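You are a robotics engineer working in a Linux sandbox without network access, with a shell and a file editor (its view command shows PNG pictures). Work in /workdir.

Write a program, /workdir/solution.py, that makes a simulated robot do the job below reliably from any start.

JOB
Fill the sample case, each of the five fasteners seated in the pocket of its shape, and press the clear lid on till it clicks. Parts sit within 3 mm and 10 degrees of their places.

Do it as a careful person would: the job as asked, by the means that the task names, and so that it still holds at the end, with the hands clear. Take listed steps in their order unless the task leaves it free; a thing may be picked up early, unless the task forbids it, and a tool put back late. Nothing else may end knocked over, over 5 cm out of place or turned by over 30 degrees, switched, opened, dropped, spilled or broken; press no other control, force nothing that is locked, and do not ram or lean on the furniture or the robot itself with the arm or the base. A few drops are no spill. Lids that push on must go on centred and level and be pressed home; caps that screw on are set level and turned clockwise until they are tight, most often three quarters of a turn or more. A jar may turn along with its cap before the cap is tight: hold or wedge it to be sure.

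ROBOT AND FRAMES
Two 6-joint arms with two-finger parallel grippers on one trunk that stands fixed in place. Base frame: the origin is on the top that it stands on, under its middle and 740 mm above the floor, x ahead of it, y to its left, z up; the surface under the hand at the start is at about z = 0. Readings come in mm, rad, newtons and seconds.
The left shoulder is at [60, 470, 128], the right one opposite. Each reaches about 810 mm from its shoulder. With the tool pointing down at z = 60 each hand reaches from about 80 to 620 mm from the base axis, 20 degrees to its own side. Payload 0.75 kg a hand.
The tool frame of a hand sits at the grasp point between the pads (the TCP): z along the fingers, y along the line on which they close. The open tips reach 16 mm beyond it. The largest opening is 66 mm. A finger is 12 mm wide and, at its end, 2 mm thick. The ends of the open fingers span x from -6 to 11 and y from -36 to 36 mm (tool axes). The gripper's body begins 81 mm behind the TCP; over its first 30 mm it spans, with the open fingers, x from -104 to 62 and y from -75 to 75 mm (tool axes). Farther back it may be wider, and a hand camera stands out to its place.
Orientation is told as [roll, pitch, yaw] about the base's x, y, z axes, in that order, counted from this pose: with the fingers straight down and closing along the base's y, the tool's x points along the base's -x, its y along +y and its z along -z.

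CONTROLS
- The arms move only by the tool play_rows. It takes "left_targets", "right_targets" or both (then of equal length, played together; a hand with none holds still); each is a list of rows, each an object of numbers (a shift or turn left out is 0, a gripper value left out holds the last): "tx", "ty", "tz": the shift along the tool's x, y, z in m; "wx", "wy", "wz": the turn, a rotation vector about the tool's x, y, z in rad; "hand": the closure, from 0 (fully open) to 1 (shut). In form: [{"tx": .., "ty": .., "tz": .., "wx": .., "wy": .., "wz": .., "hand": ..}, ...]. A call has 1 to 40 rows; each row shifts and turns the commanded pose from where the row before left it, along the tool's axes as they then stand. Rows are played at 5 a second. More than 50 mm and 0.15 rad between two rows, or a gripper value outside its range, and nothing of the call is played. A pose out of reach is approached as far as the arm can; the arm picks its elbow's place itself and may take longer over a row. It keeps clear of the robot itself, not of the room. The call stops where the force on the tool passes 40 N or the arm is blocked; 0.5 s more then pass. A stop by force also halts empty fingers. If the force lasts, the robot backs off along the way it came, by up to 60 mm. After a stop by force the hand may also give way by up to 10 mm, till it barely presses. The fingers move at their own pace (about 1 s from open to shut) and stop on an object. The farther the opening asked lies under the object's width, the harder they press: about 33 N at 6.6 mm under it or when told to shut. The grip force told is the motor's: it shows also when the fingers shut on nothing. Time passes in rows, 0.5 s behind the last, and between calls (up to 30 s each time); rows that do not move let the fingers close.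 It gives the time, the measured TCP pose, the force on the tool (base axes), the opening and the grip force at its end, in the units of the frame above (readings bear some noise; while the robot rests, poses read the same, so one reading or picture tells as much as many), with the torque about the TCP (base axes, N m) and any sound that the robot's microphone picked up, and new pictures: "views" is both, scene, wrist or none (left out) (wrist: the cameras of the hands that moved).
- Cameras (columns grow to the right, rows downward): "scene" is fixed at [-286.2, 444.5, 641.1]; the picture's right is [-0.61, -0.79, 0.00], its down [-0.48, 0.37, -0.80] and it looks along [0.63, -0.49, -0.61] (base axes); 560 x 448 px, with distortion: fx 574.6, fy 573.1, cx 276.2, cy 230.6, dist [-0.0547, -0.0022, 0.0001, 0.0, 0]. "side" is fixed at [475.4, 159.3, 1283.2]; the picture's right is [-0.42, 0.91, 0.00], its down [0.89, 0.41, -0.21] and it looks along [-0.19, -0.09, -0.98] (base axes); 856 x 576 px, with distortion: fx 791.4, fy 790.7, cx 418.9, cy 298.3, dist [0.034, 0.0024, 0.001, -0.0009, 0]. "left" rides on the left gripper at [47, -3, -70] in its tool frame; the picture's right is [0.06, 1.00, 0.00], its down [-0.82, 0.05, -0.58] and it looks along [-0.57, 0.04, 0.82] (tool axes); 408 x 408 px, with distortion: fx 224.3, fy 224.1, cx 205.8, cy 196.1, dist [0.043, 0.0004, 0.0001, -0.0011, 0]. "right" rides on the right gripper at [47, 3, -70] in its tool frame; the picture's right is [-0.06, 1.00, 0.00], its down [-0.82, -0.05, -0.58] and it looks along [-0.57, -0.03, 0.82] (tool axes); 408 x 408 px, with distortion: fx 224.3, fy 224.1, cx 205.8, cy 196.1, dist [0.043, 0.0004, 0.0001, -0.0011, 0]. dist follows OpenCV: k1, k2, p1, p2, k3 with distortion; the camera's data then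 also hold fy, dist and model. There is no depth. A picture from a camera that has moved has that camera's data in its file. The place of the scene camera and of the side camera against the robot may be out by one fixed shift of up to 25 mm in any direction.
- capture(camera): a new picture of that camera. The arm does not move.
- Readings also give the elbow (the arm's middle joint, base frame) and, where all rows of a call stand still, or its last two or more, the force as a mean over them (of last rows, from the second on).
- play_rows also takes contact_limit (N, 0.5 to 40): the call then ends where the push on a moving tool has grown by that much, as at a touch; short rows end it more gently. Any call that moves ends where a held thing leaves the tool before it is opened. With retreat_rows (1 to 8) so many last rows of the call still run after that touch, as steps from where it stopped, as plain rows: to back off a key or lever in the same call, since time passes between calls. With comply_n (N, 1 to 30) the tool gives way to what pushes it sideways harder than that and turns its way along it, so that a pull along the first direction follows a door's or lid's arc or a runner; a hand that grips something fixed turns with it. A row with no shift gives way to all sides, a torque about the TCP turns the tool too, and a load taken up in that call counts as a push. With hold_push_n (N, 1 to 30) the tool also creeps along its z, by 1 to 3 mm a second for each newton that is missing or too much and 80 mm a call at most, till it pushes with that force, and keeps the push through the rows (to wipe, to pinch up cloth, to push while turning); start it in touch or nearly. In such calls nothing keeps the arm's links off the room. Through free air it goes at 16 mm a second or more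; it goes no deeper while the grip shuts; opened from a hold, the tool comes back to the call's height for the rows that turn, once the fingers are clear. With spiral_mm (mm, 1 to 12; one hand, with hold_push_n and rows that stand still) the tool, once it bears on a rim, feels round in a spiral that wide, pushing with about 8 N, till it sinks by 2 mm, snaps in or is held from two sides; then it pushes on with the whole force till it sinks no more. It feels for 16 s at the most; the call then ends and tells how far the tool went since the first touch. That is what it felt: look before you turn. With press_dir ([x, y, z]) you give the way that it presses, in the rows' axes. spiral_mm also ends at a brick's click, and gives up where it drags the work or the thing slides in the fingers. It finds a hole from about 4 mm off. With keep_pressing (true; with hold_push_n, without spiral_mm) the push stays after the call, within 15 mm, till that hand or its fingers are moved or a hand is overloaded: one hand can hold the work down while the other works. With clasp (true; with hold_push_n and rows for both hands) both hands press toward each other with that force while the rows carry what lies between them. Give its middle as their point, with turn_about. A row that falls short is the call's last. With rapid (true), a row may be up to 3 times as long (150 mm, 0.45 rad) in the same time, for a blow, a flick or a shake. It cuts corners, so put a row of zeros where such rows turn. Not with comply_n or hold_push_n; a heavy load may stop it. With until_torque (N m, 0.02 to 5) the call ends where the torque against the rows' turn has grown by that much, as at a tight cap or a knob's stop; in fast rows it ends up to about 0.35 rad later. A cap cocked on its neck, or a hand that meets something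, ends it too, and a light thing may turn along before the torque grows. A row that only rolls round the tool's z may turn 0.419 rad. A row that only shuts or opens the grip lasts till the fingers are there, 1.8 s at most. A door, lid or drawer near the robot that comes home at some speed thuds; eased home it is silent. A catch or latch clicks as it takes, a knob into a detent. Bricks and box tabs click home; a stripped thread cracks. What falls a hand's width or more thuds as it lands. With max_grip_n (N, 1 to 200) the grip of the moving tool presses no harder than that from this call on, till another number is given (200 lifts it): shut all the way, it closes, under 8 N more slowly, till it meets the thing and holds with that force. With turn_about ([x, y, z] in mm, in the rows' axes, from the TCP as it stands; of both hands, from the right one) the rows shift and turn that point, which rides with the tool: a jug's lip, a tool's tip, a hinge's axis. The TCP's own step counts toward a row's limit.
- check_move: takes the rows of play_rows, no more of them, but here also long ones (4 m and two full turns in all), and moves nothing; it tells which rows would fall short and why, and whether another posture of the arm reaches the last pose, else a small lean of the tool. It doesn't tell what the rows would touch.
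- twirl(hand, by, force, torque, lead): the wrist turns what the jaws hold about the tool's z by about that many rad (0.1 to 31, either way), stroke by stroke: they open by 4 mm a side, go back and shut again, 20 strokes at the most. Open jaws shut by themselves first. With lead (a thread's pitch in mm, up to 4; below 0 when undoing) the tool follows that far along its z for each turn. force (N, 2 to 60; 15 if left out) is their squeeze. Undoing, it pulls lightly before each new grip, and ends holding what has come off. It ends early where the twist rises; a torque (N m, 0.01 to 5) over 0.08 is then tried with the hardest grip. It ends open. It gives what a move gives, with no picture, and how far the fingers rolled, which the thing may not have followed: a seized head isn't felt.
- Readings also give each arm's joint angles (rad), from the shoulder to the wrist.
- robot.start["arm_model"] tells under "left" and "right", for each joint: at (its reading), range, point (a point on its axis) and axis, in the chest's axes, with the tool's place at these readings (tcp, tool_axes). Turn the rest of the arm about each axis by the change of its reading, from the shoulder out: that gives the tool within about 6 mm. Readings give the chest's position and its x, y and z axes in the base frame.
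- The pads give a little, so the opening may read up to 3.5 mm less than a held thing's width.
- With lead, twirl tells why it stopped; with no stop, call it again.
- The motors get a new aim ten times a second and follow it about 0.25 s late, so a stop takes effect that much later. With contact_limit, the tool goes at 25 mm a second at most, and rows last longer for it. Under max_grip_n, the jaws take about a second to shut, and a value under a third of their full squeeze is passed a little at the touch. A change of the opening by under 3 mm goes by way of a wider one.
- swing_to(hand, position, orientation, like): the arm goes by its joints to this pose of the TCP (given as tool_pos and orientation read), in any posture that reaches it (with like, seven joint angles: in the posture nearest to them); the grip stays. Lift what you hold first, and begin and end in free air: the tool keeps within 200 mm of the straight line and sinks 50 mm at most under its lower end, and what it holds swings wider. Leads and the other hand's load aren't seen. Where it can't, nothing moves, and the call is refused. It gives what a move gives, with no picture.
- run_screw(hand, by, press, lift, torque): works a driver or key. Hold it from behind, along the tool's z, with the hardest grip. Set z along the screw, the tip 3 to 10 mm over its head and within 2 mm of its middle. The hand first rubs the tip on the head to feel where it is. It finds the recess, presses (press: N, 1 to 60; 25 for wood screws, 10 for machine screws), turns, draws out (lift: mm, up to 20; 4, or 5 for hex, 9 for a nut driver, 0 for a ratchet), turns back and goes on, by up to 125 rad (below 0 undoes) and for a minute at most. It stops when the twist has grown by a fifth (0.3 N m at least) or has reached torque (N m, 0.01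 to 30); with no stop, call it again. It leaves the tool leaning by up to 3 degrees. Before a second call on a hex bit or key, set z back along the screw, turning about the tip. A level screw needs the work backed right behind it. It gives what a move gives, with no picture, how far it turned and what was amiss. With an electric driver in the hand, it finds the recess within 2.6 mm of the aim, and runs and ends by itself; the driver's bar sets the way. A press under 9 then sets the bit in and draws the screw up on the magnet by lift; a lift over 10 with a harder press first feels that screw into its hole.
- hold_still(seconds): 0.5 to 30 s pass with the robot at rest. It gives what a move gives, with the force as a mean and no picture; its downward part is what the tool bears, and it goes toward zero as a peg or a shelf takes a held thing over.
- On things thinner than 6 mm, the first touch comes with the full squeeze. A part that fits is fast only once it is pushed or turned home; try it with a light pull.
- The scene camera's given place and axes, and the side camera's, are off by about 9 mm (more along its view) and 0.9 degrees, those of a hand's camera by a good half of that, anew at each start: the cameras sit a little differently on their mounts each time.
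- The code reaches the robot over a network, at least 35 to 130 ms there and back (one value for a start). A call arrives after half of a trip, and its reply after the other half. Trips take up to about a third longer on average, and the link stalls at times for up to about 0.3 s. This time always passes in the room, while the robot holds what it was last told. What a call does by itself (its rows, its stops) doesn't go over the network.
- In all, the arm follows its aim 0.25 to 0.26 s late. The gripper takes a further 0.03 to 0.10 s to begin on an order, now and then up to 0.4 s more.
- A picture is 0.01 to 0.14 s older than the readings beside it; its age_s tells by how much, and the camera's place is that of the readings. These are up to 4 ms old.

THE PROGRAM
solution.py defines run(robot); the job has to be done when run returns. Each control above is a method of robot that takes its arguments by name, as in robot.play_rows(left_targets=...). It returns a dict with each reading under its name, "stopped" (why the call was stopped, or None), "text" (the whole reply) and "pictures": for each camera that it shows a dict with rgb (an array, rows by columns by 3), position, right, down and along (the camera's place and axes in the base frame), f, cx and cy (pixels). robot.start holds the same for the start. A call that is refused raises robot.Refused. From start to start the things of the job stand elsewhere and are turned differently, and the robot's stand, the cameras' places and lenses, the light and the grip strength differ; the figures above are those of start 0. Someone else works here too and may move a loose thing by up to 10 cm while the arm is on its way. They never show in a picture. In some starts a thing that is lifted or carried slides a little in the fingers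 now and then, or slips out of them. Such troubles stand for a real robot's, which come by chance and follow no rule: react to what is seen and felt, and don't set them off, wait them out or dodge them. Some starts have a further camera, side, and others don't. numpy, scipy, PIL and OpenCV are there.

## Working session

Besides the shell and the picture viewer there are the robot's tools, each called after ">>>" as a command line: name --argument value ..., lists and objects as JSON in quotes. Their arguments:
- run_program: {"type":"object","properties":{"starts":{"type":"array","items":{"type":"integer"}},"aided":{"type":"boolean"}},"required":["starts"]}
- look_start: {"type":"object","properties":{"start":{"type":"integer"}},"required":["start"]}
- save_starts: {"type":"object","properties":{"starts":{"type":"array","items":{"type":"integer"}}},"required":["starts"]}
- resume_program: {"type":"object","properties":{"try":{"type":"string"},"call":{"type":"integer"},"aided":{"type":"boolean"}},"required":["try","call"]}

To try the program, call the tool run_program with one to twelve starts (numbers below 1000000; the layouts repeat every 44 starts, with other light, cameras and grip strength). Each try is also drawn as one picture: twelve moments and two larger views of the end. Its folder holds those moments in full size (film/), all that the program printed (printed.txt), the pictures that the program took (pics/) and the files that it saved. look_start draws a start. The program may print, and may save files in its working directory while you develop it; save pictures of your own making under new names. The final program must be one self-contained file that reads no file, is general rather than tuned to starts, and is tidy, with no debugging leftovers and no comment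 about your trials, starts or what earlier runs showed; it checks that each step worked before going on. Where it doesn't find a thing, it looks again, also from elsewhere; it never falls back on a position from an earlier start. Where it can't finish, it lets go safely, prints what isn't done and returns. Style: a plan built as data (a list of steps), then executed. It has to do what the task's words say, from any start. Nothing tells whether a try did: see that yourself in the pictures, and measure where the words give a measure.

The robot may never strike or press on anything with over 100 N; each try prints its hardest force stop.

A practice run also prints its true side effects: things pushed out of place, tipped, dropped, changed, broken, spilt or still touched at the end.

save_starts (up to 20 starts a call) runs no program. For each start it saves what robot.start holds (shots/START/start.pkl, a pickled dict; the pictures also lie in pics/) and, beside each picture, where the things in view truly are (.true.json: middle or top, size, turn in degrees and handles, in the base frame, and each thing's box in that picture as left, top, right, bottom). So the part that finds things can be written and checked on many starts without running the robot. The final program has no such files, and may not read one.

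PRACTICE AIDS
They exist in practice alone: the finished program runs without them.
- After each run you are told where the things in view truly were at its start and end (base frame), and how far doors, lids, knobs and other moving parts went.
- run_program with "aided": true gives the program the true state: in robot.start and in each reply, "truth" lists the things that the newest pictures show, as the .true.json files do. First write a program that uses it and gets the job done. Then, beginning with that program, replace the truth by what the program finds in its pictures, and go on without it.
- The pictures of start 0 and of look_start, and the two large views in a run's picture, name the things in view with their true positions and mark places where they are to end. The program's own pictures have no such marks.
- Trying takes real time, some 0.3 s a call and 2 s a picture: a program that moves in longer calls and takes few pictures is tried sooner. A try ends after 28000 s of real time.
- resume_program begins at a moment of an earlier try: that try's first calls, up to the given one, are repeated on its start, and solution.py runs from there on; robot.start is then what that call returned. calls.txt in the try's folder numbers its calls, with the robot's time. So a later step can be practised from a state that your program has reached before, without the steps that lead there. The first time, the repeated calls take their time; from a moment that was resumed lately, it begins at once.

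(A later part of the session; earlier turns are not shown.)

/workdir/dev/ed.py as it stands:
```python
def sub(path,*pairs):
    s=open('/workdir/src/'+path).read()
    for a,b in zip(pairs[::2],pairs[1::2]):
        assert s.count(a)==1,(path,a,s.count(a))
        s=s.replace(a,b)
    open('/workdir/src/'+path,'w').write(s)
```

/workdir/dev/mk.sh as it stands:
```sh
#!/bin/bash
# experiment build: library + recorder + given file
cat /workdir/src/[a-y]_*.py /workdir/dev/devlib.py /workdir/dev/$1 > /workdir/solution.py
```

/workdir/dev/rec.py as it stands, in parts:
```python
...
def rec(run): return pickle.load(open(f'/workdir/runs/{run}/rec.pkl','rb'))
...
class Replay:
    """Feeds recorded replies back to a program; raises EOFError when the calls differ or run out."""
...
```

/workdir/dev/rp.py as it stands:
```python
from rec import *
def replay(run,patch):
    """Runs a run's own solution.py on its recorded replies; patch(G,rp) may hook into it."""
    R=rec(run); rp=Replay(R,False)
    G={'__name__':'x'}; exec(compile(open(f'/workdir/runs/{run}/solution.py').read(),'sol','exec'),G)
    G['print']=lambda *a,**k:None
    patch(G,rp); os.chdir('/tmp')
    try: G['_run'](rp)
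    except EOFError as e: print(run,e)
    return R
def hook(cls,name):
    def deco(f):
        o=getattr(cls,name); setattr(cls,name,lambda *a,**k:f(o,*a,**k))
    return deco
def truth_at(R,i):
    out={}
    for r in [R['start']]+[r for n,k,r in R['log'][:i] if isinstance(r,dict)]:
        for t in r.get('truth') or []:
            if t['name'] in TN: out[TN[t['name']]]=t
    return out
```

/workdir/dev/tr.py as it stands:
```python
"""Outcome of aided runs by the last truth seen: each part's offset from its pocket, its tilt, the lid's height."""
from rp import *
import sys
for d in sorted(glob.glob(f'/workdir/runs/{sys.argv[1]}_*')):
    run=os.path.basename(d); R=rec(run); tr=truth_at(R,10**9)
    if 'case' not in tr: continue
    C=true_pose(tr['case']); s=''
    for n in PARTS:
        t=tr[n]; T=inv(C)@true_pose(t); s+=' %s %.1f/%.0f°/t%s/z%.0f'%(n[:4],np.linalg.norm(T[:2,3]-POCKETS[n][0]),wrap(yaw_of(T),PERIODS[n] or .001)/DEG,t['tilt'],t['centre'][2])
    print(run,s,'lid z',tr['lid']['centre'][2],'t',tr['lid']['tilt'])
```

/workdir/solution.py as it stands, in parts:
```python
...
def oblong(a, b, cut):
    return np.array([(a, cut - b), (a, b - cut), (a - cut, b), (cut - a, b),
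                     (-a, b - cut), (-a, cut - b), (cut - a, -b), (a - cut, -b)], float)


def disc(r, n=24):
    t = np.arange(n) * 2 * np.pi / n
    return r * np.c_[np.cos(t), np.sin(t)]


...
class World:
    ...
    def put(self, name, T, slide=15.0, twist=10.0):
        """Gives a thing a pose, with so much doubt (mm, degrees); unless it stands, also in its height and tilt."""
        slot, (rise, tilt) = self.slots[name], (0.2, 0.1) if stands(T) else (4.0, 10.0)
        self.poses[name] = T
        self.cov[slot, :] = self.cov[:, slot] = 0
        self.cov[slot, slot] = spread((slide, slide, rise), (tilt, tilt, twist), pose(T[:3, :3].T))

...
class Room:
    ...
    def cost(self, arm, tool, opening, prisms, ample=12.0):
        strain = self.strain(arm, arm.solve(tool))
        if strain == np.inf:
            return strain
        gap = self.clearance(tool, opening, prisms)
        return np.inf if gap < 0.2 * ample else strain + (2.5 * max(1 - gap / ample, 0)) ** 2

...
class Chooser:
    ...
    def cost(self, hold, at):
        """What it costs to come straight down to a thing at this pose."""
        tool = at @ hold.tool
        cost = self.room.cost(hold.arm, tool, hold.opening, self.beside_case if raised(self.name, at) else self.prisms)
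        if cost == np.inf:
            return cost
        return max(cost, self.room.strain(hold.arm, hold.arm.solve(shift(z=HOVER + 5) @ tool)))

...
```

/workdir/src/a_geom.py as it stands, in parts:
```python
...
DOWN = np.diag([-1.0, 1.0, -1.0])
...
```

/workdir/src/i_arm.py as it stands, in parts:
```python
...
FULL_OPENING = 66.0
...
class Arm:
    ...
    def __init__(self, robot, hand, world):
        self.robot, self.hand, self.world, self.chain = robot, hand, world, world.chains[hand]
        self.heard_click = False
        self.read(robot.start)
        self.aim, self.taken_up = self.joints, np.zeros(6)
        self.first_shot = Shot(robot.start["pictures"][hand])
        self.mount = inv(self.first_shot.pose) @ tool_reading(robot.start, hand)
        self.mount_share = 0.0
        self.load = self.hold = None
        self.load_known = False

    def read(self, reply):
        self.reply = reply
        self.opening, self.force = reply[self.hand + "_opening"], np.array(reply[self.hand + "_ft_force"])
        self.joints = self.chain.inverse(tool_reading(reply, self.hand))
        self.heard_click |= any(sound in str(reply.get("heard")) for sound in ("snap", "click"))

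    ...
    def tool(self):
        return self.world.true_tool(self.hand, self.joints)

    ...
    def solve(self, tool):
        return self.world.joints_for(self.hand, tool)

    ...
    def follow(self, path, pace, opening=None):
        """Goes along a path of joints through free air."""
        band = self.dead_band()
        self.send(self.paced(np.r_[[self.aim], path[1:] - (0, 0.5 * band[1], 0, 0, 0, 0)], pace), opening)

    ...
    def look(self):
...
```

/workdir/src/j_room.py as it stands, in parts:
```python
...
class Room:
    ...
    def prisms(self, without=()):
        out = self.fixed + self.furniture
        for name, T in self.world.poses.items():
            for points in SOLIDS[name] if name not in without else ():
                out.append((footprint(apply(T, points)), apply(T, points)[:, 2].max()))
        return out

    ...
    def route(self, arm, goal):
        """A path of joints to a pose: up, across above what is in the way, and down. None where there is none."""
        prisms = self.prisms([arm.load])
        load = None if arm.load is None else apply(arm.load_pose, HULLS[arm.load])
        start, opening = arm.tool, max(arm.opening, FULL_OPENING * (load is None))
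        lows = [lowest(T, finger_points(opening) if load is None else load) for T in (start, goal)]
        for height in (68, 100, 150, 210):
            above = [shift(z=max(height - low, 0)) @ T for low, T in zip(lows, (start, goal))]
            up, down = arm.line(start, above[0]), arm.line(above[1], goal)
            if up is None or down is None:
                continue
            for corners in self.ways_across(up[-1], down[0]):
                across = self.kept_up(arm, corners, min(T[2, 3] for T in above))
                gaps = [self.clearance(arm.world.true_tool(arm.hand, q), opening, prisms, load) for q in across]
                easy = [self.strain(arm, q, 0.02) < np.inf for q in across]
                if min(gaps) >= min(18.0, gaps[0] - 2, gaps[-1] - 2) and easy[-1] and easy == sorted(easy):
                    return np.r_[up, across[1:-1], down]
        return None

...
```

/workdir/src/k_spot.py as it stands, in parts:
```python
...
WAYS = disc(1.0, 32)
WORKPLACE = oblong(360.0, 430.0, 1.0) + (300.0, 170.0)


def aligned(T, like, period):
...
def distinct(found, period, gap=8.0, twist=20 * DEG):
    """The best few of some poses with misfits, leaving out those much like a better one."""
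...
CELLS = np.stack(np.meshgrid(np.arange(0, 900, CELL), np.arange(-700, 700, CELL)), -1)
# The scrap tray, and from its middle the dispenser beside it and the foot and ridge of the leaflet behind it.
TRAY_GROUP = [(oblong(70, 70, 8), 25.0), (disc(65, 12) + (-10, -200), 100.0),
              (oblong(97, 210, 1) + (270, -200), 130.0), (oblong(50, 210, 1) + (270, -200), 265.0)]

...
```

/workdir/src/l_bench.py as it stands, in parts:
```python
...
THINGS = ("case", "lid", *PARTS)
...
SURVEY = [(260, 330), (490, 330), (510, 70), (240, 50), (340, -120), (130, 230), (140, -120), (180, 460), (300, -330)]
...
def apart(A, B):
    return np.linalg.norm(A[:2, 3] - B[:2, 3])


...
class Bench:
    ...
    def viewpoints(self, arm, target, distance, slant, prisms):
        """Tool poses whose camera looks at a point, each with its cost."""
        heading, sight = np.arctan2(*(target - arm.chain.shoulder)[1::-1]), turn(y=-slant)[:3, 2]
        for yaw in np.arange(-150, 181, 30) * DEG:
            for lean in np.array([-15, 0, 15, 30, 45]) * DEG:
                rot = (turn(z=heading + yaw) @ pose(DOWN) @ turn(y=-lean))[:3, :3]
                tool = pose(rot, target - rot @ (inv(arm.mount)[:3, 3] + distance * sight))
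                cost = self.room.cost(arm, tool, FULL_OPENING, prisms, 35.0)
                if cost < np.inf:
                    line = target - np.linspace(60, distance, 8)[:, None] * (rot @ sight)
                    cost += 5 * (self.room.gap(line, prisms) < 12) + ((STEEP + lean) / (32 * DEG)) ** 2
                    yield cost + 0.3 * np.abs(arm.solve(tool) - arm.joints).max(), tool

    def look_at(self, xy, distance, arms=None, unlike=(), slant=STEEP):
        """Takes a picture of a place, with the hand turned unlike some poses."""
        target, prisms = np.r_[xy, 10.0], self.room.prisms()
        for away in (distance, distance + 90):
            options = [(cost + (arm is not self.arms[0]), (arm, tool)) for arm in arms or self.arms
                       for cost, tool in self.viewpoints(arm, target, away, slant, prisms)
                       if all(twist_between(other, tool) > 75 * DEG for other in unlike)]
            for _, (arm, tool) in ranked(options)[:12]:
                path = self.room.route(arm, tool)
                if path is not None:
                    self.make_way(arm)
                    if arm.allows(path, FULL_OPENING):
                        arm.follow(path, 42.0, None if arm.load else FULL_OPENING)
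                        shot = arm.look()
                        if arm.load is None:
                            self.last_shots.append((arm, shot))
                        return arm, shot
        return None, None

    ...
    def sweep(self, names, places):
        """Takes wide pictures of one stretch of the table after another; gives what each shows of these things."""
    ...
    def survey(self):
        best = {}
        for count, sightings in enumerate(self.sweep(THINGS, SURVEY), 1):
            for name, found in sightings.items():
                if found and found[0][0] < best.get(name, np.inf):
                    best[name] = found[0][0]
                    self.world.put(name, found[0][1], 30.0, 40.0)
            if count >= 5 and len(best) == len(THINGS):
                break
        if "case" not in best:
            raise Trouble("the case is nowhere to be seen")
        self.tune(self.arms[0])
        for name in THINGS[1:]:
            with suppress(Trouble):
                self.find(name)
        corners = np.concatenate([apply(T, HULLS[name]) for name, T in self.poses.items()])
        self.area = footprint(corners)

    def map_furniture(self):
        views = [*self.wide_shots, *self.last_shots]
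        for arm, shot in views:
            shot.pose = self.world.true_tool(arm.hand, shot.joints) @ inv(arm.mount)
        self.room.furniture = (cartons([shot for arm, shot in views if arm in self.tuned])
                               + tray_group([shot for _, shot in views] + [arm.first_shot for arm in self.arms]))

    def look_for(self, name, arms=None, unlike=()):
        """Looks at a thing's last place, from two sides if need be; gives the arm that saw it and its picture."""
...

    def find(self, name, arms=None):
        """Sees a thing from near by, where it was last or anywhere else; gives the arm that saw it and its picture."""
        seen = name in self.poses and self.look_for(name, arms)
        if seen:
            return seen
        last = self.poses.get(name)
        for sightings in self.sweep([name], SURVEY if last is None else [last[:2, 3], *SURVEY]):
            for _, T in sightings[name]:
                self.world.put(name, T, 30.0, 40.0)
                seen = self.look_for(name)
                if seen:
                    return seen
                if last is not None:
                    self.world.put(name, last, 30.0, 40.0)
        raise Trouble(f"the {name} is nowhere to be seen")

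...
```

View /workdir/view/m.png

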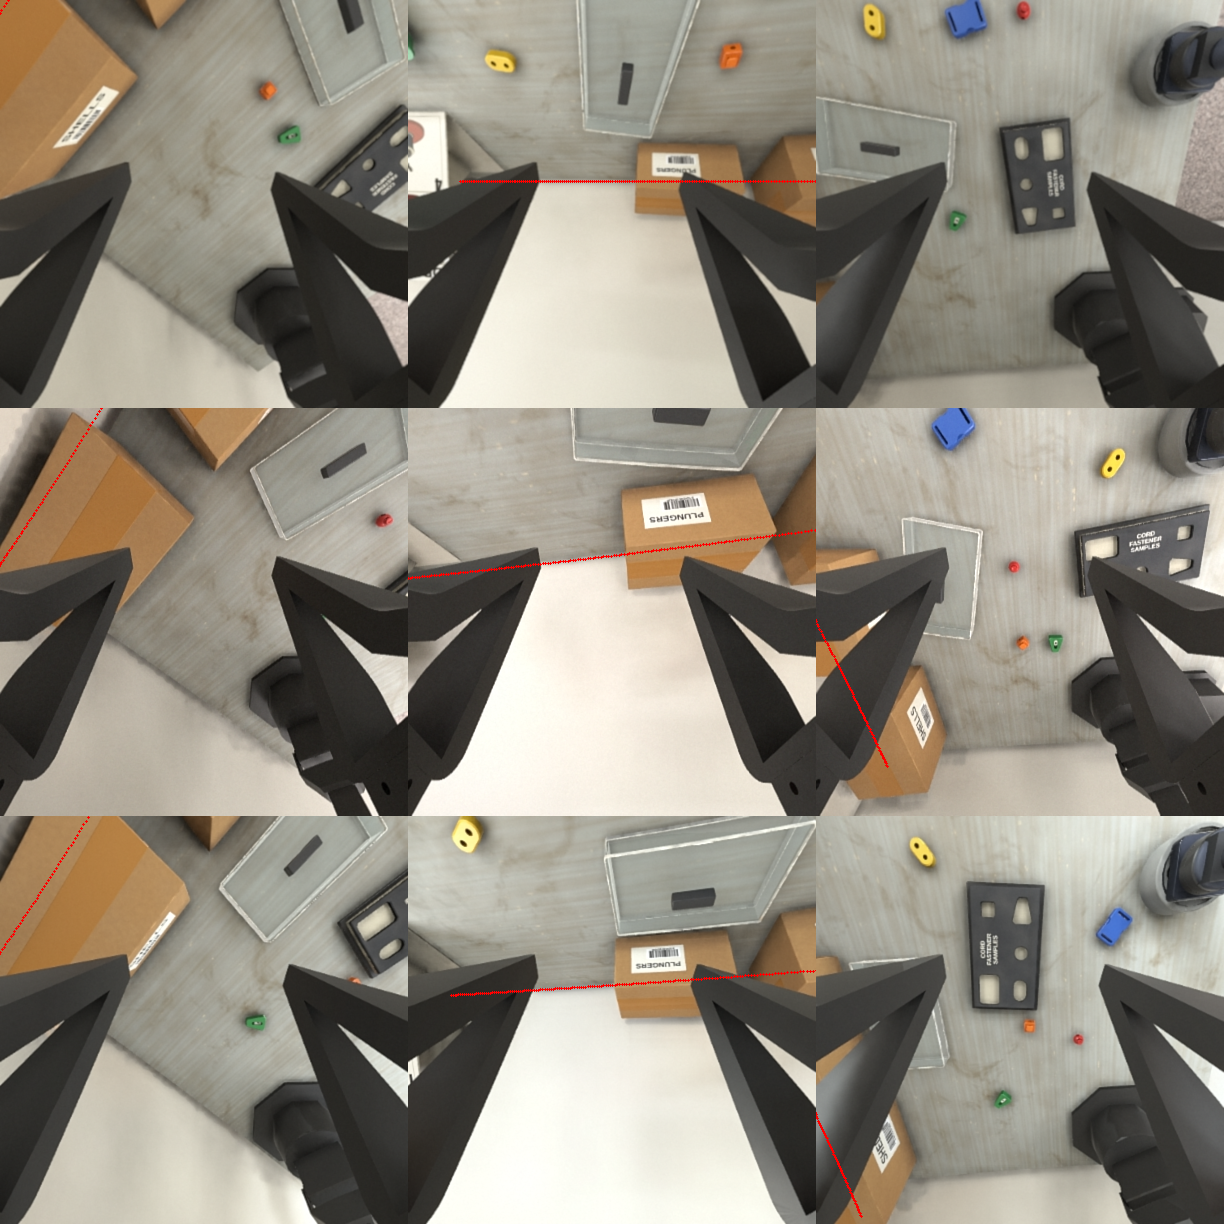

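```bash
cd /workdir; rm -rf bak/src_050; cp -r src bak/src_050; cat > dev/ed1.py <<'EOF'
from ed import sub
sub('k_spot.py',
'''# The scrap tray, and from its middle the dispenser beside it and the foot and ridge of the leaflet behind it.
TRAY_GROUP = [(oblong(70, 70, 8), 25.0), (disc(65, 12) + (-10, -200), 100.0),
              (oblong(97, 210, 1) + (270, -200), 130.0), (oblong(50, 210, 1) + (270, -200), 265.0)]''',
'''# The scrap tray, and from its middle the dispenser beside it, the foot and ridge of the leaflet, and the wall behind.
TRAY_GROUP = [(oblong(70, 70, 8), 25.0), (disc(65, 12) + (-10, -200), 100.0),
              (oblong(97, 210, 1) + (270, -200), 130.0), (oblong(50, 210, 1) + (270, -200), 265.0),
              (oblong(200, 1500, 1) + (600, 0), 2000.0)]''',
"WORKPLACE = oblong(360.0, 430.0, 1.0) + (300.0, 170.0)\n",
"WORKPLACE = oblong(360.0, 430.0, 1.0) + (300.0, 170.0)\nCONVINCING_MISFIT = 0.08\n")
sub('i_arm.py',
"        self.load_known = False\n\n    def read", "        self.load_known = False\n        self.unreached = []\n\n    def read")
sub('l_bench.py',
'''"""Tool poses whose camera looks at a point, each with its cost."""''',
'''"""Tool poses whose camera looks at a point, with their costs; none near one that the arm was kept from."""''',
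"                if cost < np.inf:\n                    line =",
"                if cost < np.inf and all(apart(tool, other) > 80 for other in arm.unreached):\n                    line =",
'''                        arm.follow(path, 42.0, None if arm.load else FULL_OPENING)
                        shot = arm.look()''',
'''                        arm.unreached.append(tool)
                        arm.follow(path, 42.0, None if arm.load else FULL_OPENING)
                        arm.unreached.pop()
                        shot = arm.look()''',
'''            if count >= 5 and len(best) == len(THINGS):
                break
''',
'''            if count >= 5:
                self.map_furniture()
                if all(best.get(name, np.inf) < CONVINCING_MISFIT for name in THINGS):
                    break
''',
'''    def find(self, name, arms=None):''',
'''    def leads(self, name, last):
        """Where a thing may be: what convinces or lies near its last pose at once, doubtful sightings in the end."""
        doubtful = []
        for sightings in self.sweep([name], SURVEY if last is None else [last[:2, 3], *SURVEY]):
            for misfit, T in sightings[name]:
                if misfit < CONVINCING_MISFIT or last is not None and apart(T, last) < 150:
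                    yield T
                else:
                    doubtful.append((misfit, T))
        yield from (T for _, T in distinct(doubtful, 0.0, 60.0, np.inf))

    def find(self, name, arms=None):''',
'''        for sightings in self.sweep([name], SURVEY if last is None else [last[:2, 3], *SURVEY]):
            for _, T in sightings[name]:
                self.world.put(name, T, 30.0, 40.0)
                seen = self.look_for(name)
                if seen:
                    return seen
                if last is not None:
                    self.world.put(name, last, 30.0, 40.0)
''',
'''        for T in self.leads(name, last):
            self.world.put(name, T, 30.0, 40.0)
            seen = self.look_for(name)
            if seen:
                return seen
            if last is not None:
                self.world.put(name, last, 30.0, 40.0)
''')
EOF
cd dev && python ed1.py; cd ..; awk 'length>120 {print FILENAME":"FNR": "length}' src/[a-y]_*.py; bash dev/mk.sh log.py; python -m py_compile solution.py; sed -n '/searching/,/def see_lean/p' src/l_bench.py
```

```text
    # ------------------------------------------------------------ searching

    def sweep(self, names, places):
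        """Takes wide pictures of one stretch of the table after another; gives what each shows of these things."""
        for xy in places:
            arm, shot = self.look_at(xy, 380.0)
            if shot is not None:
                if self.area is None:
                    self.wide_shots.append((arm, shot))
                yield {name: distinct(self.spot(name, shot, flat(*xy), False), 0.0, 60.0, np.inf)[:2] for name in names}

    def survey(self):
        best = {}
        for count, sightings in enumerate(self.sweep(THINGS, SURVEY), 1):
            for name, found in sightings.items():
                if found and found[0][0] < best.get(name, np.inf):
                    best[name] = found[0][0]
                    self.world.put(name, found[0][1], 30.0, 40.0)
            if count >= 5:
                self.map_furniture()
                if all(best.get(name, np.inf) < CONVINCING_MISFIT for name in THINGS):
                    break
        if "case" not in best:
            raise Trouble("the case is nowhere to be seen")
        self.tune(self.arms[0])
        for name in THINGS[1:]:
            with suppress(Trouble):
                self.find(name)
        corners = np.concatenate([apply(T, HULLS[name]) for name, T in self.poses.items()])
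        self.area = footprint(corners)

    def map_furniture(self):
        views = [*self.wide_shots, *self.last_shots]
        for arm, shot in views:
            shot.pose = self.world.true_tool(arm.hand, shot.joints) @ inv(arm.mount)
        self.room.furniture = (cartons([shot for arm, shot in views if arm in self.tuned])
                               + tray_group([shot for _, shot in views] + [arm.first_shot for arm in self.arms]))

    def look_for(self, name, arms=None, unlike=()):
        """Looks at a thing's last place, from two sides if need be; gives the arm that saw it and its picture."""
        for _ in range(2):
            arm, shot = self.look_at(self.poses[name][:2, 3], LOOK_FROM[name], arms, unlike)
            if shot is None:
                break
            if self.observe(name, arm, shot):
                return arm, shot
            unlike = [arm.tool]
        return None

    def leads(self, name, last):
        """Where a thing may be: what convinces or lies near its last pose at once, doubtful sightings in the end."""
        doubtful = []
        for sightings in self.sweep([name], SURVEY if last is None else [last[:2, 3], *SURVEY]):
            for misfit, T in sightings[name]:
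                if misfit < CONVINCING_MISFIT or last is not None and apart(T, last) < 150:
                    yield T
                else:
                    doubtful.append((misfit, T))
        yield from (T for _, T in distinct(doubtful, 0.0, 60.0, np.inf))

    def find(self, name, arms=None):
        """Sees a thing from near by, where it was last or anywhere else; gives the arm that saw it and its picture."""
        seen = name in self.poses and self.look_for(name, arms)
        if seen:
            return seen
        last = self.poses.get(name)
        for T in self.leads(name, last):
            self.world.put(name, T, 30.0, 40.0)
            seen = self.look_for(name)
            if seen:
                return seen
            if last is not None:
                self.world.put(name, last, 30.0, 40.0)
        raise Trouble(f"the {name} is nowhere to be seen")

    def see_lean(self):
```

```bash
cd /workdir; cat > /tmp/a4.py <<'EOF'
import sys; sys.path.insert(0,'/workdir/dev')
from rp import *
import glob
src=''.join(open(f).read() for f in sorted(glob.glob('/workdir/src/[a-y]_*.py')))
for run in sys.argv[1:]:
    R=rec(run); rp=Replay(R,False); G={'__name__':'x'}; exec(src,G)
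    @hook(G['Bench'],'map_furniture')
    def _(o,J):
        o(J); F=list(J.room.furniture); arm=J.arms[1]; print(run,'tray',F[-5][0].mean(0),'tool',arm.tool[:3,3].round())
        for dx in (-60,-40,-20,0,20):
            row=[]
            for dy in (-30,0,30):
                J.room.furniture=[(a+(dx,dy),t) for a,t in F]
                p=J.room.route(arm,G['pose'](DOWN,arm.chain.shoulder+(310,50,110)))
                row.append(None if p is None else len(p))
            print('  ',dx,row)
        raise EOFError
    try: G['run'](rp)
    except EOFError as e: print(e)
EOF
python /tmp/a4.py 051_start157 047_start113 039_start25 047_start114
```

```text
051_start157 tray [ 230. -240.] tool [ 330. -154.  309.]
   -60 [None, None, None]
   -40 [None, None, None]
   -20 [None, None, None]
   0 [14, 14, 14]
   20 [14, 14, 14]

047_start113 tray [ 230. -240.] tool [ 332. -157.  310.]
   -60 [None, None, None]
   -40 [None, None, None]
   -20 [None, None, None]
   0 [14, 14, 14]
   20 [14, 14, 14]

039_start25 tray [ 230. -240.] tool [ 330. -156.  308.]
   -60 [None, None, None]
   -40 [None, None, None]
   -20 [None, None, None]
   0 [14, 14, 14]
   20 [14, 14, 14]

047_start114 tray [ 310. -290.] tool [ 330. -155.  309.]
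   -60 [14, 14, 14]
   -40 [14, 14, 14]
   -20 [14, 14, 14]
   0 [14, 14, 14]
   20 [14, 14, 14]
```

>>> run_program --starts '[157,69,201,245]' --aided true

```text
start 157: the program ran to its end; ended at 477 s after 403 calls; force stops 0; side effects: none; picture: runs/052_start157/film.png
truly, at the start (base frame, mm): sample case middle [57.0, 156.0, 11.0], turned -174.0 degrees; two-hole stopper middle [113.0, 22.0, 7.0], turned 54.0 degrees; ball stopper middle [265.0, 158.0, 11.0], turned 162.0 degrees; wheel stopper middle [197.0, 322.0, 7.0], turned 86.0 degrees; strap buckle middle [327.0, -36.0, 7.0], turned -150.0 degrees; cube stopper middle [262.0, 315.0, 11.0], turned 38.0 degrees; case lid middle [388.0, 176.0, 25.0], turned 76.0 degrees; leaflet middle [504.0, -430.0, 133.0], turned -90.0 degrees; dispenser foot middle [225.0, -430.0, 49.0], turned -90.0 degrees; empty spool middle [315.0, -670.0, 29.0], turned -90.0 degrees; spool middle [205.0, -600.0, 29.0], turned -90.0 degrees; scrap tray middle [235.0, -230.0, 13.0], turned -90.0 degrees; stock carton middle [545.0, 470.0, 60.0], turned -88.0 degrees; stock carton middle [555.0, 200.0, 50.0], turned -93.0 degrees
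truly, at the end (base frame, mm): sample case middle [58.0, 157.0, 11.0], turned -173.0 degrees; two-hole stopper middle [116.0, 191.0, 22.0], turned -173.0 degrees; ball stopper middle [55.0, 184.0, 26.0], turned -1.0 degrees; wheel stopper middle [-6.0, 176.0, 22.0], turned -172.0 degrees; strap buckle middle [122.0, 139.0, 22.0], turned -173.0 degrees; cube stopper middle [0.0, 124.0, 26.0], turned 7.0 degrees; case lid middle [58.0, 157.0, 34.0], turned -173.0 degrees; leaflet middle [504.0, -430.0, 133.0], turned -90.0 degrees; stock carton middle [545.0, 470.0, 60.0], turned -88.0 degrees; dispenser foot middle [225.0, -430.0, 49.0], turned -90.0 degrees; spool middle [205.0, -600.0, 29.0], turned -90.0 degrees; scrap tray middle [235.0, -230.0, 13.0], turned -90.0 degrees; empty spool middle [315.0, -670.0, 29.0], turned -90.0 degrees; stock carton middle [555.0, 200.0, 50.0], turned -93.0 degrees
The case is filled and its lid has clicked home.

start 69: the program ran to its end; ended at 478 s after 396 calls; force stops 0; side effects: none; picture: runs/052_start69/film.png
truly, at the start (base frame, mm): sample case middle [57.0, 156.0, 11.0], turned -174.0 degrees; two-hole stopper middle [113.0, 22.0, 7.0], turned 54.0 degrees; ball stopper middle [265.0, 158.0, 11.0], turned 162.0 degrees; wheel stopper middle [197.0, 322.0, 7.0], turned 86.0 degrees; strap buckle middle [327.0, -36.0, 7.0], turned -150.0 degrees; cube stopper middle [262.0, 315.0, 11.0], turned 38.0 degrees; case lid middle [388.0, 176.0, 25.0], turned 76.0 degrees; leaflet middle [504.0, -430.0, 133.0], turned -90.0 degrees; dispenser foot middle [225.0, -430.0, 49.0], turned -90.0 degrees; empty spool middle [315.0, -670.0, 29.0], turned -90.0 degrees; spool middle [205.0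, -600.0, 29.0], turned -90.0 degrees; scrap tray middle [235.0, -230.0, 13.0], turned -90.0 degrees; stock carton middle [545.0, 470.0, 60.0], turned -88.0 degrees; stock carton middle [555.0, 200.0, 50.0], turned -93.0 degrees
truly, at the end (base frame, mm): sample case middle [57.0, 160.0, 11.0], turned -173.0 degrees; two-hole stopper middle [116.0, 193.0, 22.0], turned -173.0 degrees; ball stopper middle [54.0, 187.0, 26.0], turned -7.0 degrees; wheel stopper middle [-7.0, 178.0, 22.0], turned -173.0 degrees; strap buckle middle [122.0, 142.0, 22.0], turned -173.0 degrees; cube stopper middle [-1.0, 127.0, 26.0], turned 7.0 degrees; case lid middle [57.0, 160.0, 34.0], turned -173.0 degrees; leaflet middle [504.0, -430.0, 133.0], turned -90.0 degrees; stock carton middle [545.0, 470.0, 60.0], turned -88.0 degrees; dispenser foot middle [225.0, -430.0, 49.0], turned -90.0 degrees; spool middle [205.0, -600.0, 29.0], turned -90.0 degrees; scrap tray middle [235.0, -230.0, 13.0], turned -90.0 degrees; stock carton middle [555.0, 200.0, 50.0], turned -93.0 degrees; empty spool middle [315.0, -670.0, 29.0], turned -90.0 degrees
The case is filled and its lid has clicked home.

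start 201: the program ran to its end; ended at 495 s after 408 calls; force stops 0; side effects: none; picture: runs/052_start201/film.png
truly, at the start (base frame, mm): sample case middle [57.0, 156.0, 11.0], turned -174.0 degrees; two-hole stopper middle [113.0, 22.0, 7.0], turned 54.0 degrees; ball stopper middle [265.0, 158.0, 11.0], turned 162.0 degrees; wheel stopper middle [197.0, 322.0, 7.0], turned 86.0 degrees; strap buckle middle [327.0, -36.0, 7.0], turned -150.0 degrees; cube stopper middle [262.0, 315.0, 11.0], turned 38.0 degrees; case lid middle [388.0, 176.0, 25.0], turned 76.0 degrees; scrap tray middle [235.0, -230.0, 13.0], turned -90.0 degrees; stock carton middle [545.0, 470.0, 60.0], turned -88.0 degrees; stock carton middle [555.0, 200.0, 50.0], turned -93.0 degrees
truly, at the end (base frame, mm): sample case middle [58.0, 159.0, 11.0], turned -173.0 degrees; two-hole stopper middle [117.0, 192.0, 22.0], turned -173.0 degrees; ball stopper middle [55.0, 186.0, 26.0], turned -4.0 degrees; wheel stopper middle [-6.0, 177.0, 22.0], turned -173.0 degrees; strap buckle middle [123.0, 140.0, 22.0], turned -173.0 degrees; cube stopper middle [0.0, 126.0, 26.0], turned 6.0 degrees; case lid middle [58.0, 159.0, 34.0], turned -173.0 degrees; leaflet middle [504.0, -430.0, 133.0], turned -90.0 degrees; stock carton middle [545.0, 470.0, 60.0], turned -88.0 degrees; dispenser foot middle [225.0, -430.0, 49.0], turned -90.0 degrees; spool middle [205.0, -600.0, 29.0], turned -90.0 degrees; scrap tray middle [235.0, -230.0, 13.0], turned -90.0 degrees; empty spool middle [315.0, -670.0, 29.0], turned -90.0 degrees; stock carton middle [555.0, 200.0, 50.0], turned -93.0 degrees
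The case is filled and its lid has clicked home.

start 245: the program ran to its end; ended at 631 s after 486 calls; force stops 0; side effects: none; picture: runs/052_start245/film.png
truly, at the start (base frame, mm): sample case middle [57.0, 156.0, 11.0], turned -174.0 degrees; two-hole stopper middle [113.0, 22.0, 7.0], turned 54.0 degrees; ball stopper middle [265.0, 158.0, 11.0], turned 162.0 degrees; wheel stopper middle [197.0, 322.0, 7.0], turned 86.0 degrees; strap buckle middle [327.0, -36.0, 7.0], turned -150.0 degrees; cube stopper middle [262.0, 315.0, 11.0], turned 38.0 degrees; case lid middle [388.0, 176.0, 25.0], turned 76.0 degrees; leaflet middle [504.0, -430.0, 133.0], turned -90.0 degrees; dispenser foot middle [225.0, -430.0, 49.0], turned -90.0 degrees; empty spool middle [315.0, -670.0, 29.0], turned -90.0 degrees; spool middle [205.0, -600.0, 29.0], turned -90.0 degrees; stock carton middle [545.0, 470.0, 60.0], turned -88.0 degrees; scrap tray middle [235.0, -230.0, 13.0], turned -90.0 degrees; stock carton middle [555.0, 200.0, 50.0], turned -93.0 degrees
truly, at the end (base frame, mm): sample case middle [57.0, 160.0, 11.0], turned -174.0 degrees; two-hole stopper middle [116.0, 192.0, 22.0], turned -174.0 degrees; ball stopper middle [55.0, 187.0, 26.0], turned -7.0 degrees; wheel stopper middle [-7.0, 180.0, 22.0], turned -174.0 degrees; strap buckle middle [121.0, 140.0, 22.0], turned -175.0 degrees; cube stopper middle [-2.0, 128.0, 26.0], turned 6.0 degrees; case lid middle [57.0, 160.0, 34.0], turned -174.0 degrees; leaflet middle [504.0, -430.0, 133.0], turned -90.0 degrees; stock carton middle [545.0, 470.0, 60.0], turned -88.0 degrees; dispenser foot middle [225.0, -430.0, 49.0], turned -90.0 degrees; spool middle [205.0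, -600.0, 29.0], turned -90.0 degrees; scrap tray middle [235.0, -230.0, 13.0], turned -90.0 degrees; empty spool middle [315.0, -670.0, 29.0], turned -90.0 degrees; stock carton middle [555.0, 200.0, 50.0], turned -93.0 degrees
seat the wheel: the wheel isn't where it was
seat the ball: stopped in row 13 (left hand): the held thing left the tool; the commanded pose is now the measured one
The case is filled and its lid has clicked home.
```

```bash
cd /workdir; cat > dev/ed1.py <<'EOF'
from ed import sub
sub('j_room.py',"for height in (68, 100, 150, 210):","for height in (68, 100, 150, 210, 290):")
EOF
cd dev && python ed1.py; cd ..; cat > /tmp/a4.py <<'EOF'
import sys; sys.path.insert(0,'/workdir/dev')
from rp import *
import glob
src=''.join(open(f).read() for f in sorted(glob.glob('/workdir/src/[a-y]_*.py')))
for run in sys.argv[1:]:
    R=rec(run); rp=Replay(R,False); G={'__name__':'x'}; exec(src,G)
    @hook(G['Bench'],'map_furniture')
    def _(o,J):
        o(J); F=list(J.room.furniture); arm=J.arms[1]; print(run,'tray',F[-5][0].mean(0),'tool',arm.tool[:3,3].round())
        park=G['pose'](DOWN,arm.chain.shoulder+(310,50,110)); q0=arm.joints
        for dx in (-60,-40,-20,0,20):
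            row=[]
            for dy in (-30,30):
                J.room.furniture=[(a+(dx,dy),t) for a,t in F]; arm.joints=q0
                p=J.room.route(arm,park)
                row.append(None if p is None else len(p))
            # from the parking place to views and back
            out=[]
            for xy,d in (((340,-120),380),((140,-120),380),((300,-330),380),((327,-36),190),((400,-150),190),((200,-150),270),((619,-222),270)):
                arm.joints=arm.solve(park); ok='-'
                opts=G['ranked'](list(J.viewpoints(arm,np.r_[xy,10.],d,G['STEEP'],J.room.prisms())))[:12]
                for c,T in opts:
                    p=J.room.route(arm,T)
                    if p is not None:
                        arm.joints=p[-1]; ok='%s %s'%(T[:3,3].round().astype(int).tolist(),'ok' if J.room.route(arm,park) is not None else 'STUCK'); break
                out.append(ok)
            print('  ',dx,row,*out)
        raise EOFError
    try: G['run'](rp)
    except EOFError as e: pass
EOF
python /tmp/a4.py 052_start157 047_start114; cd dev; for s in 157 69 201 245; do python tr.py 052_start$s 2>&1 | tail -2 | cut -c1-250; done
```

```text
052_start157 tray [ 230. -240.] tool [ 332. -155.  309.]
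   -60 [18, 18] [337, -153, 313] ok [166, -141, 313] ok [318, -358, 313] ok [297, -37, 123] ok [378, -130, 123] ok [231, -145, 203] ok -
   -40 [18, 18] [337, -153, 313] ok [166, -141, 313] ok [318, -358, 313] ok [297, -37, 123] ok [378, -130, 123] ok [231, -145, 203] ok -
   -20 [18, 18] [337, -153, 313] ok [166, -141, 313] ok [318, -358, 313] ok [297, -37, 123] ok [378, -130, 123] ok [231, -145, 203] ok -
   0 [14, 14] [337, -153, 313] ok [166, -141, 313] ok [318, -358, 313] ok [343, -61, 123] ok [378, -130, 123] ok [231, -145, 203] ok -
   20 [14, 14] [337, -153, 313] ok [166, -141, 313] ok [318, -358, 313] ok [343, -61, 123] ok [378, -130, 123] ok [231, -145, 203] ok -
047_start114 tray [ 310. -290.] tool [ 330. -155.  309.]
   -60 [14, 14] [329, -150, 319] ok [158, -146, 319] ok [310, -360, 319] ok [335, -63, 129] ok [401, -157, 132] ok [229, -153, 209] ok [518, -156, 171] ok
   -40 [14, 14] [329, -150, 319] ok [158, -146, 319] ok [310, -360, 319] ok [335, -63, 129] ok [401, -157, 132] ok [229, -153, 209] ok [518, -156, 171] ok
   -20 [14, 14] [329, -150, 319] ok [158, -146, 319] ok [310, -360, 319] ok [335, -63, 129] ok [401, -157, 132] ok [229, -153, 209] ok [518, -156, 171] ok
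   0 [14, 14] [329, -150, 319] ok [158, -146, 319] ok [310, -360, 319] ok [335, -63, 129] ok [401, -157, 132] ok [229, -153, 209] ok [499, -216, 171] ok
   20 [14, 14] [329, -150, 319] ok [158, -146, 319] ok [310, -360, 319] ok [335, -63, 129] ok [401, -157, 132] ok [229, -153, 209] ok [499, -216, 171] ok
```

```bash
cd /workdir; cat dev/tr.py | head -30; cat dev/sm.sh; cd dev; python tr.py 052 2>&1 | cut -c1-250
```

```text
"""Outcome of aided runs by the last truth seen: each part's offset from its pocket, its tilt, the lid's height."""
from rp import *
import sys
for d in sorted(glob.glob(f'/workdir/runs/{sys.argv[1]}_*')):
    run=os.path.basename(d); R=rec(run); tr=truth_at(R,10**9)
    if 'case' not in tr: continue
    C=true_pose(tr['case']); s=''
    for n in PARTS:
        t=tr[n]; T=inv(C)@true_pose(t); s+=' %s %.1f/%.0f°/t%s/z%.0f'%(n[:4],np.linalg.norm(T[:2,3]-POCKETS[n][0]),wrap(yaw_of(T),PERIODS[n] or .001)/DEG,t['tilt'],t['centre'][2])
    print(run,s,'lid z',tr['lid']['centre'][2],'t',tr['lid']['tilt'])
#!/bin/bash
# short summary of runs: troubles, sounds, relays
for d in /workdir/runs/$1_*; do echo "== $(basename $d) $(grep -c 'pick ' $d/exp.txt) picks, $(grep -c ' sight' $d/exp.txt) sights"; grep -E '>>|!|set down|False|cpu' $d/exp.txt | cut -c1-170 | head -${2:-14}; done
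052_start157  buck 0.7/0°/t0/z22 whee 1.0/1°/t0/z22 two- 0.7/0°/t0/z22 cube 0.5/0°/t0/z26 ball 1.2/-0°/t0/z26 lid z 34.0 t 0
052_start201  buck 0.8/0°/t0/z22 whee 0.7/0°/t0/z22 two- 0.7/0°/t0/z22 cube 0.5/-1°/t0/z26 ball 1.2/-0°/t0/z26 lid z 34.0 t 0
052_start245  buck 0.7/-1°/t0/z22 whee 0.7/0°/t0/z22 two- 0.3/0°/t0/z22 cube 0.3/0°/t0/z26 ball 1.3/-0°/t1/z26 lid z 34.0 t 0
052_start69  buck 0.4/0°/t0/z22 whee 0.7/0°/t0/z22 two- 0.7/0°/t0/z22 cube 0.5/0°/t0/z26 ball 1.2/0°/t0/z26 lid z 34.0 t 0
```

```bash
cd /workdir; cat src/[a-y]_*.py > solution.py; python -m py_compile solution.py; grep -n -E "truth|open\(|pickle|import " solution.py; cp solution.py bak/solution_053.py; rm -rf bak/src_053; cp -r src bak/src_053; ls -d runs/*_start1[5-9]? runs/*_start2?? | sed 's/.*start//' | sort -nu | tr '\n' ' '
```

```text
1:from collections import Counter, deque, namedtuple
2:from contextlib import suppress
3:from itertools import product
5:import numpy as np
6:import cv2
7:from scipy import linalg, ndimage
8:from scipy.spatial.transform import Rotation
150 151 152 153 154 155 156 157 201 245 
```

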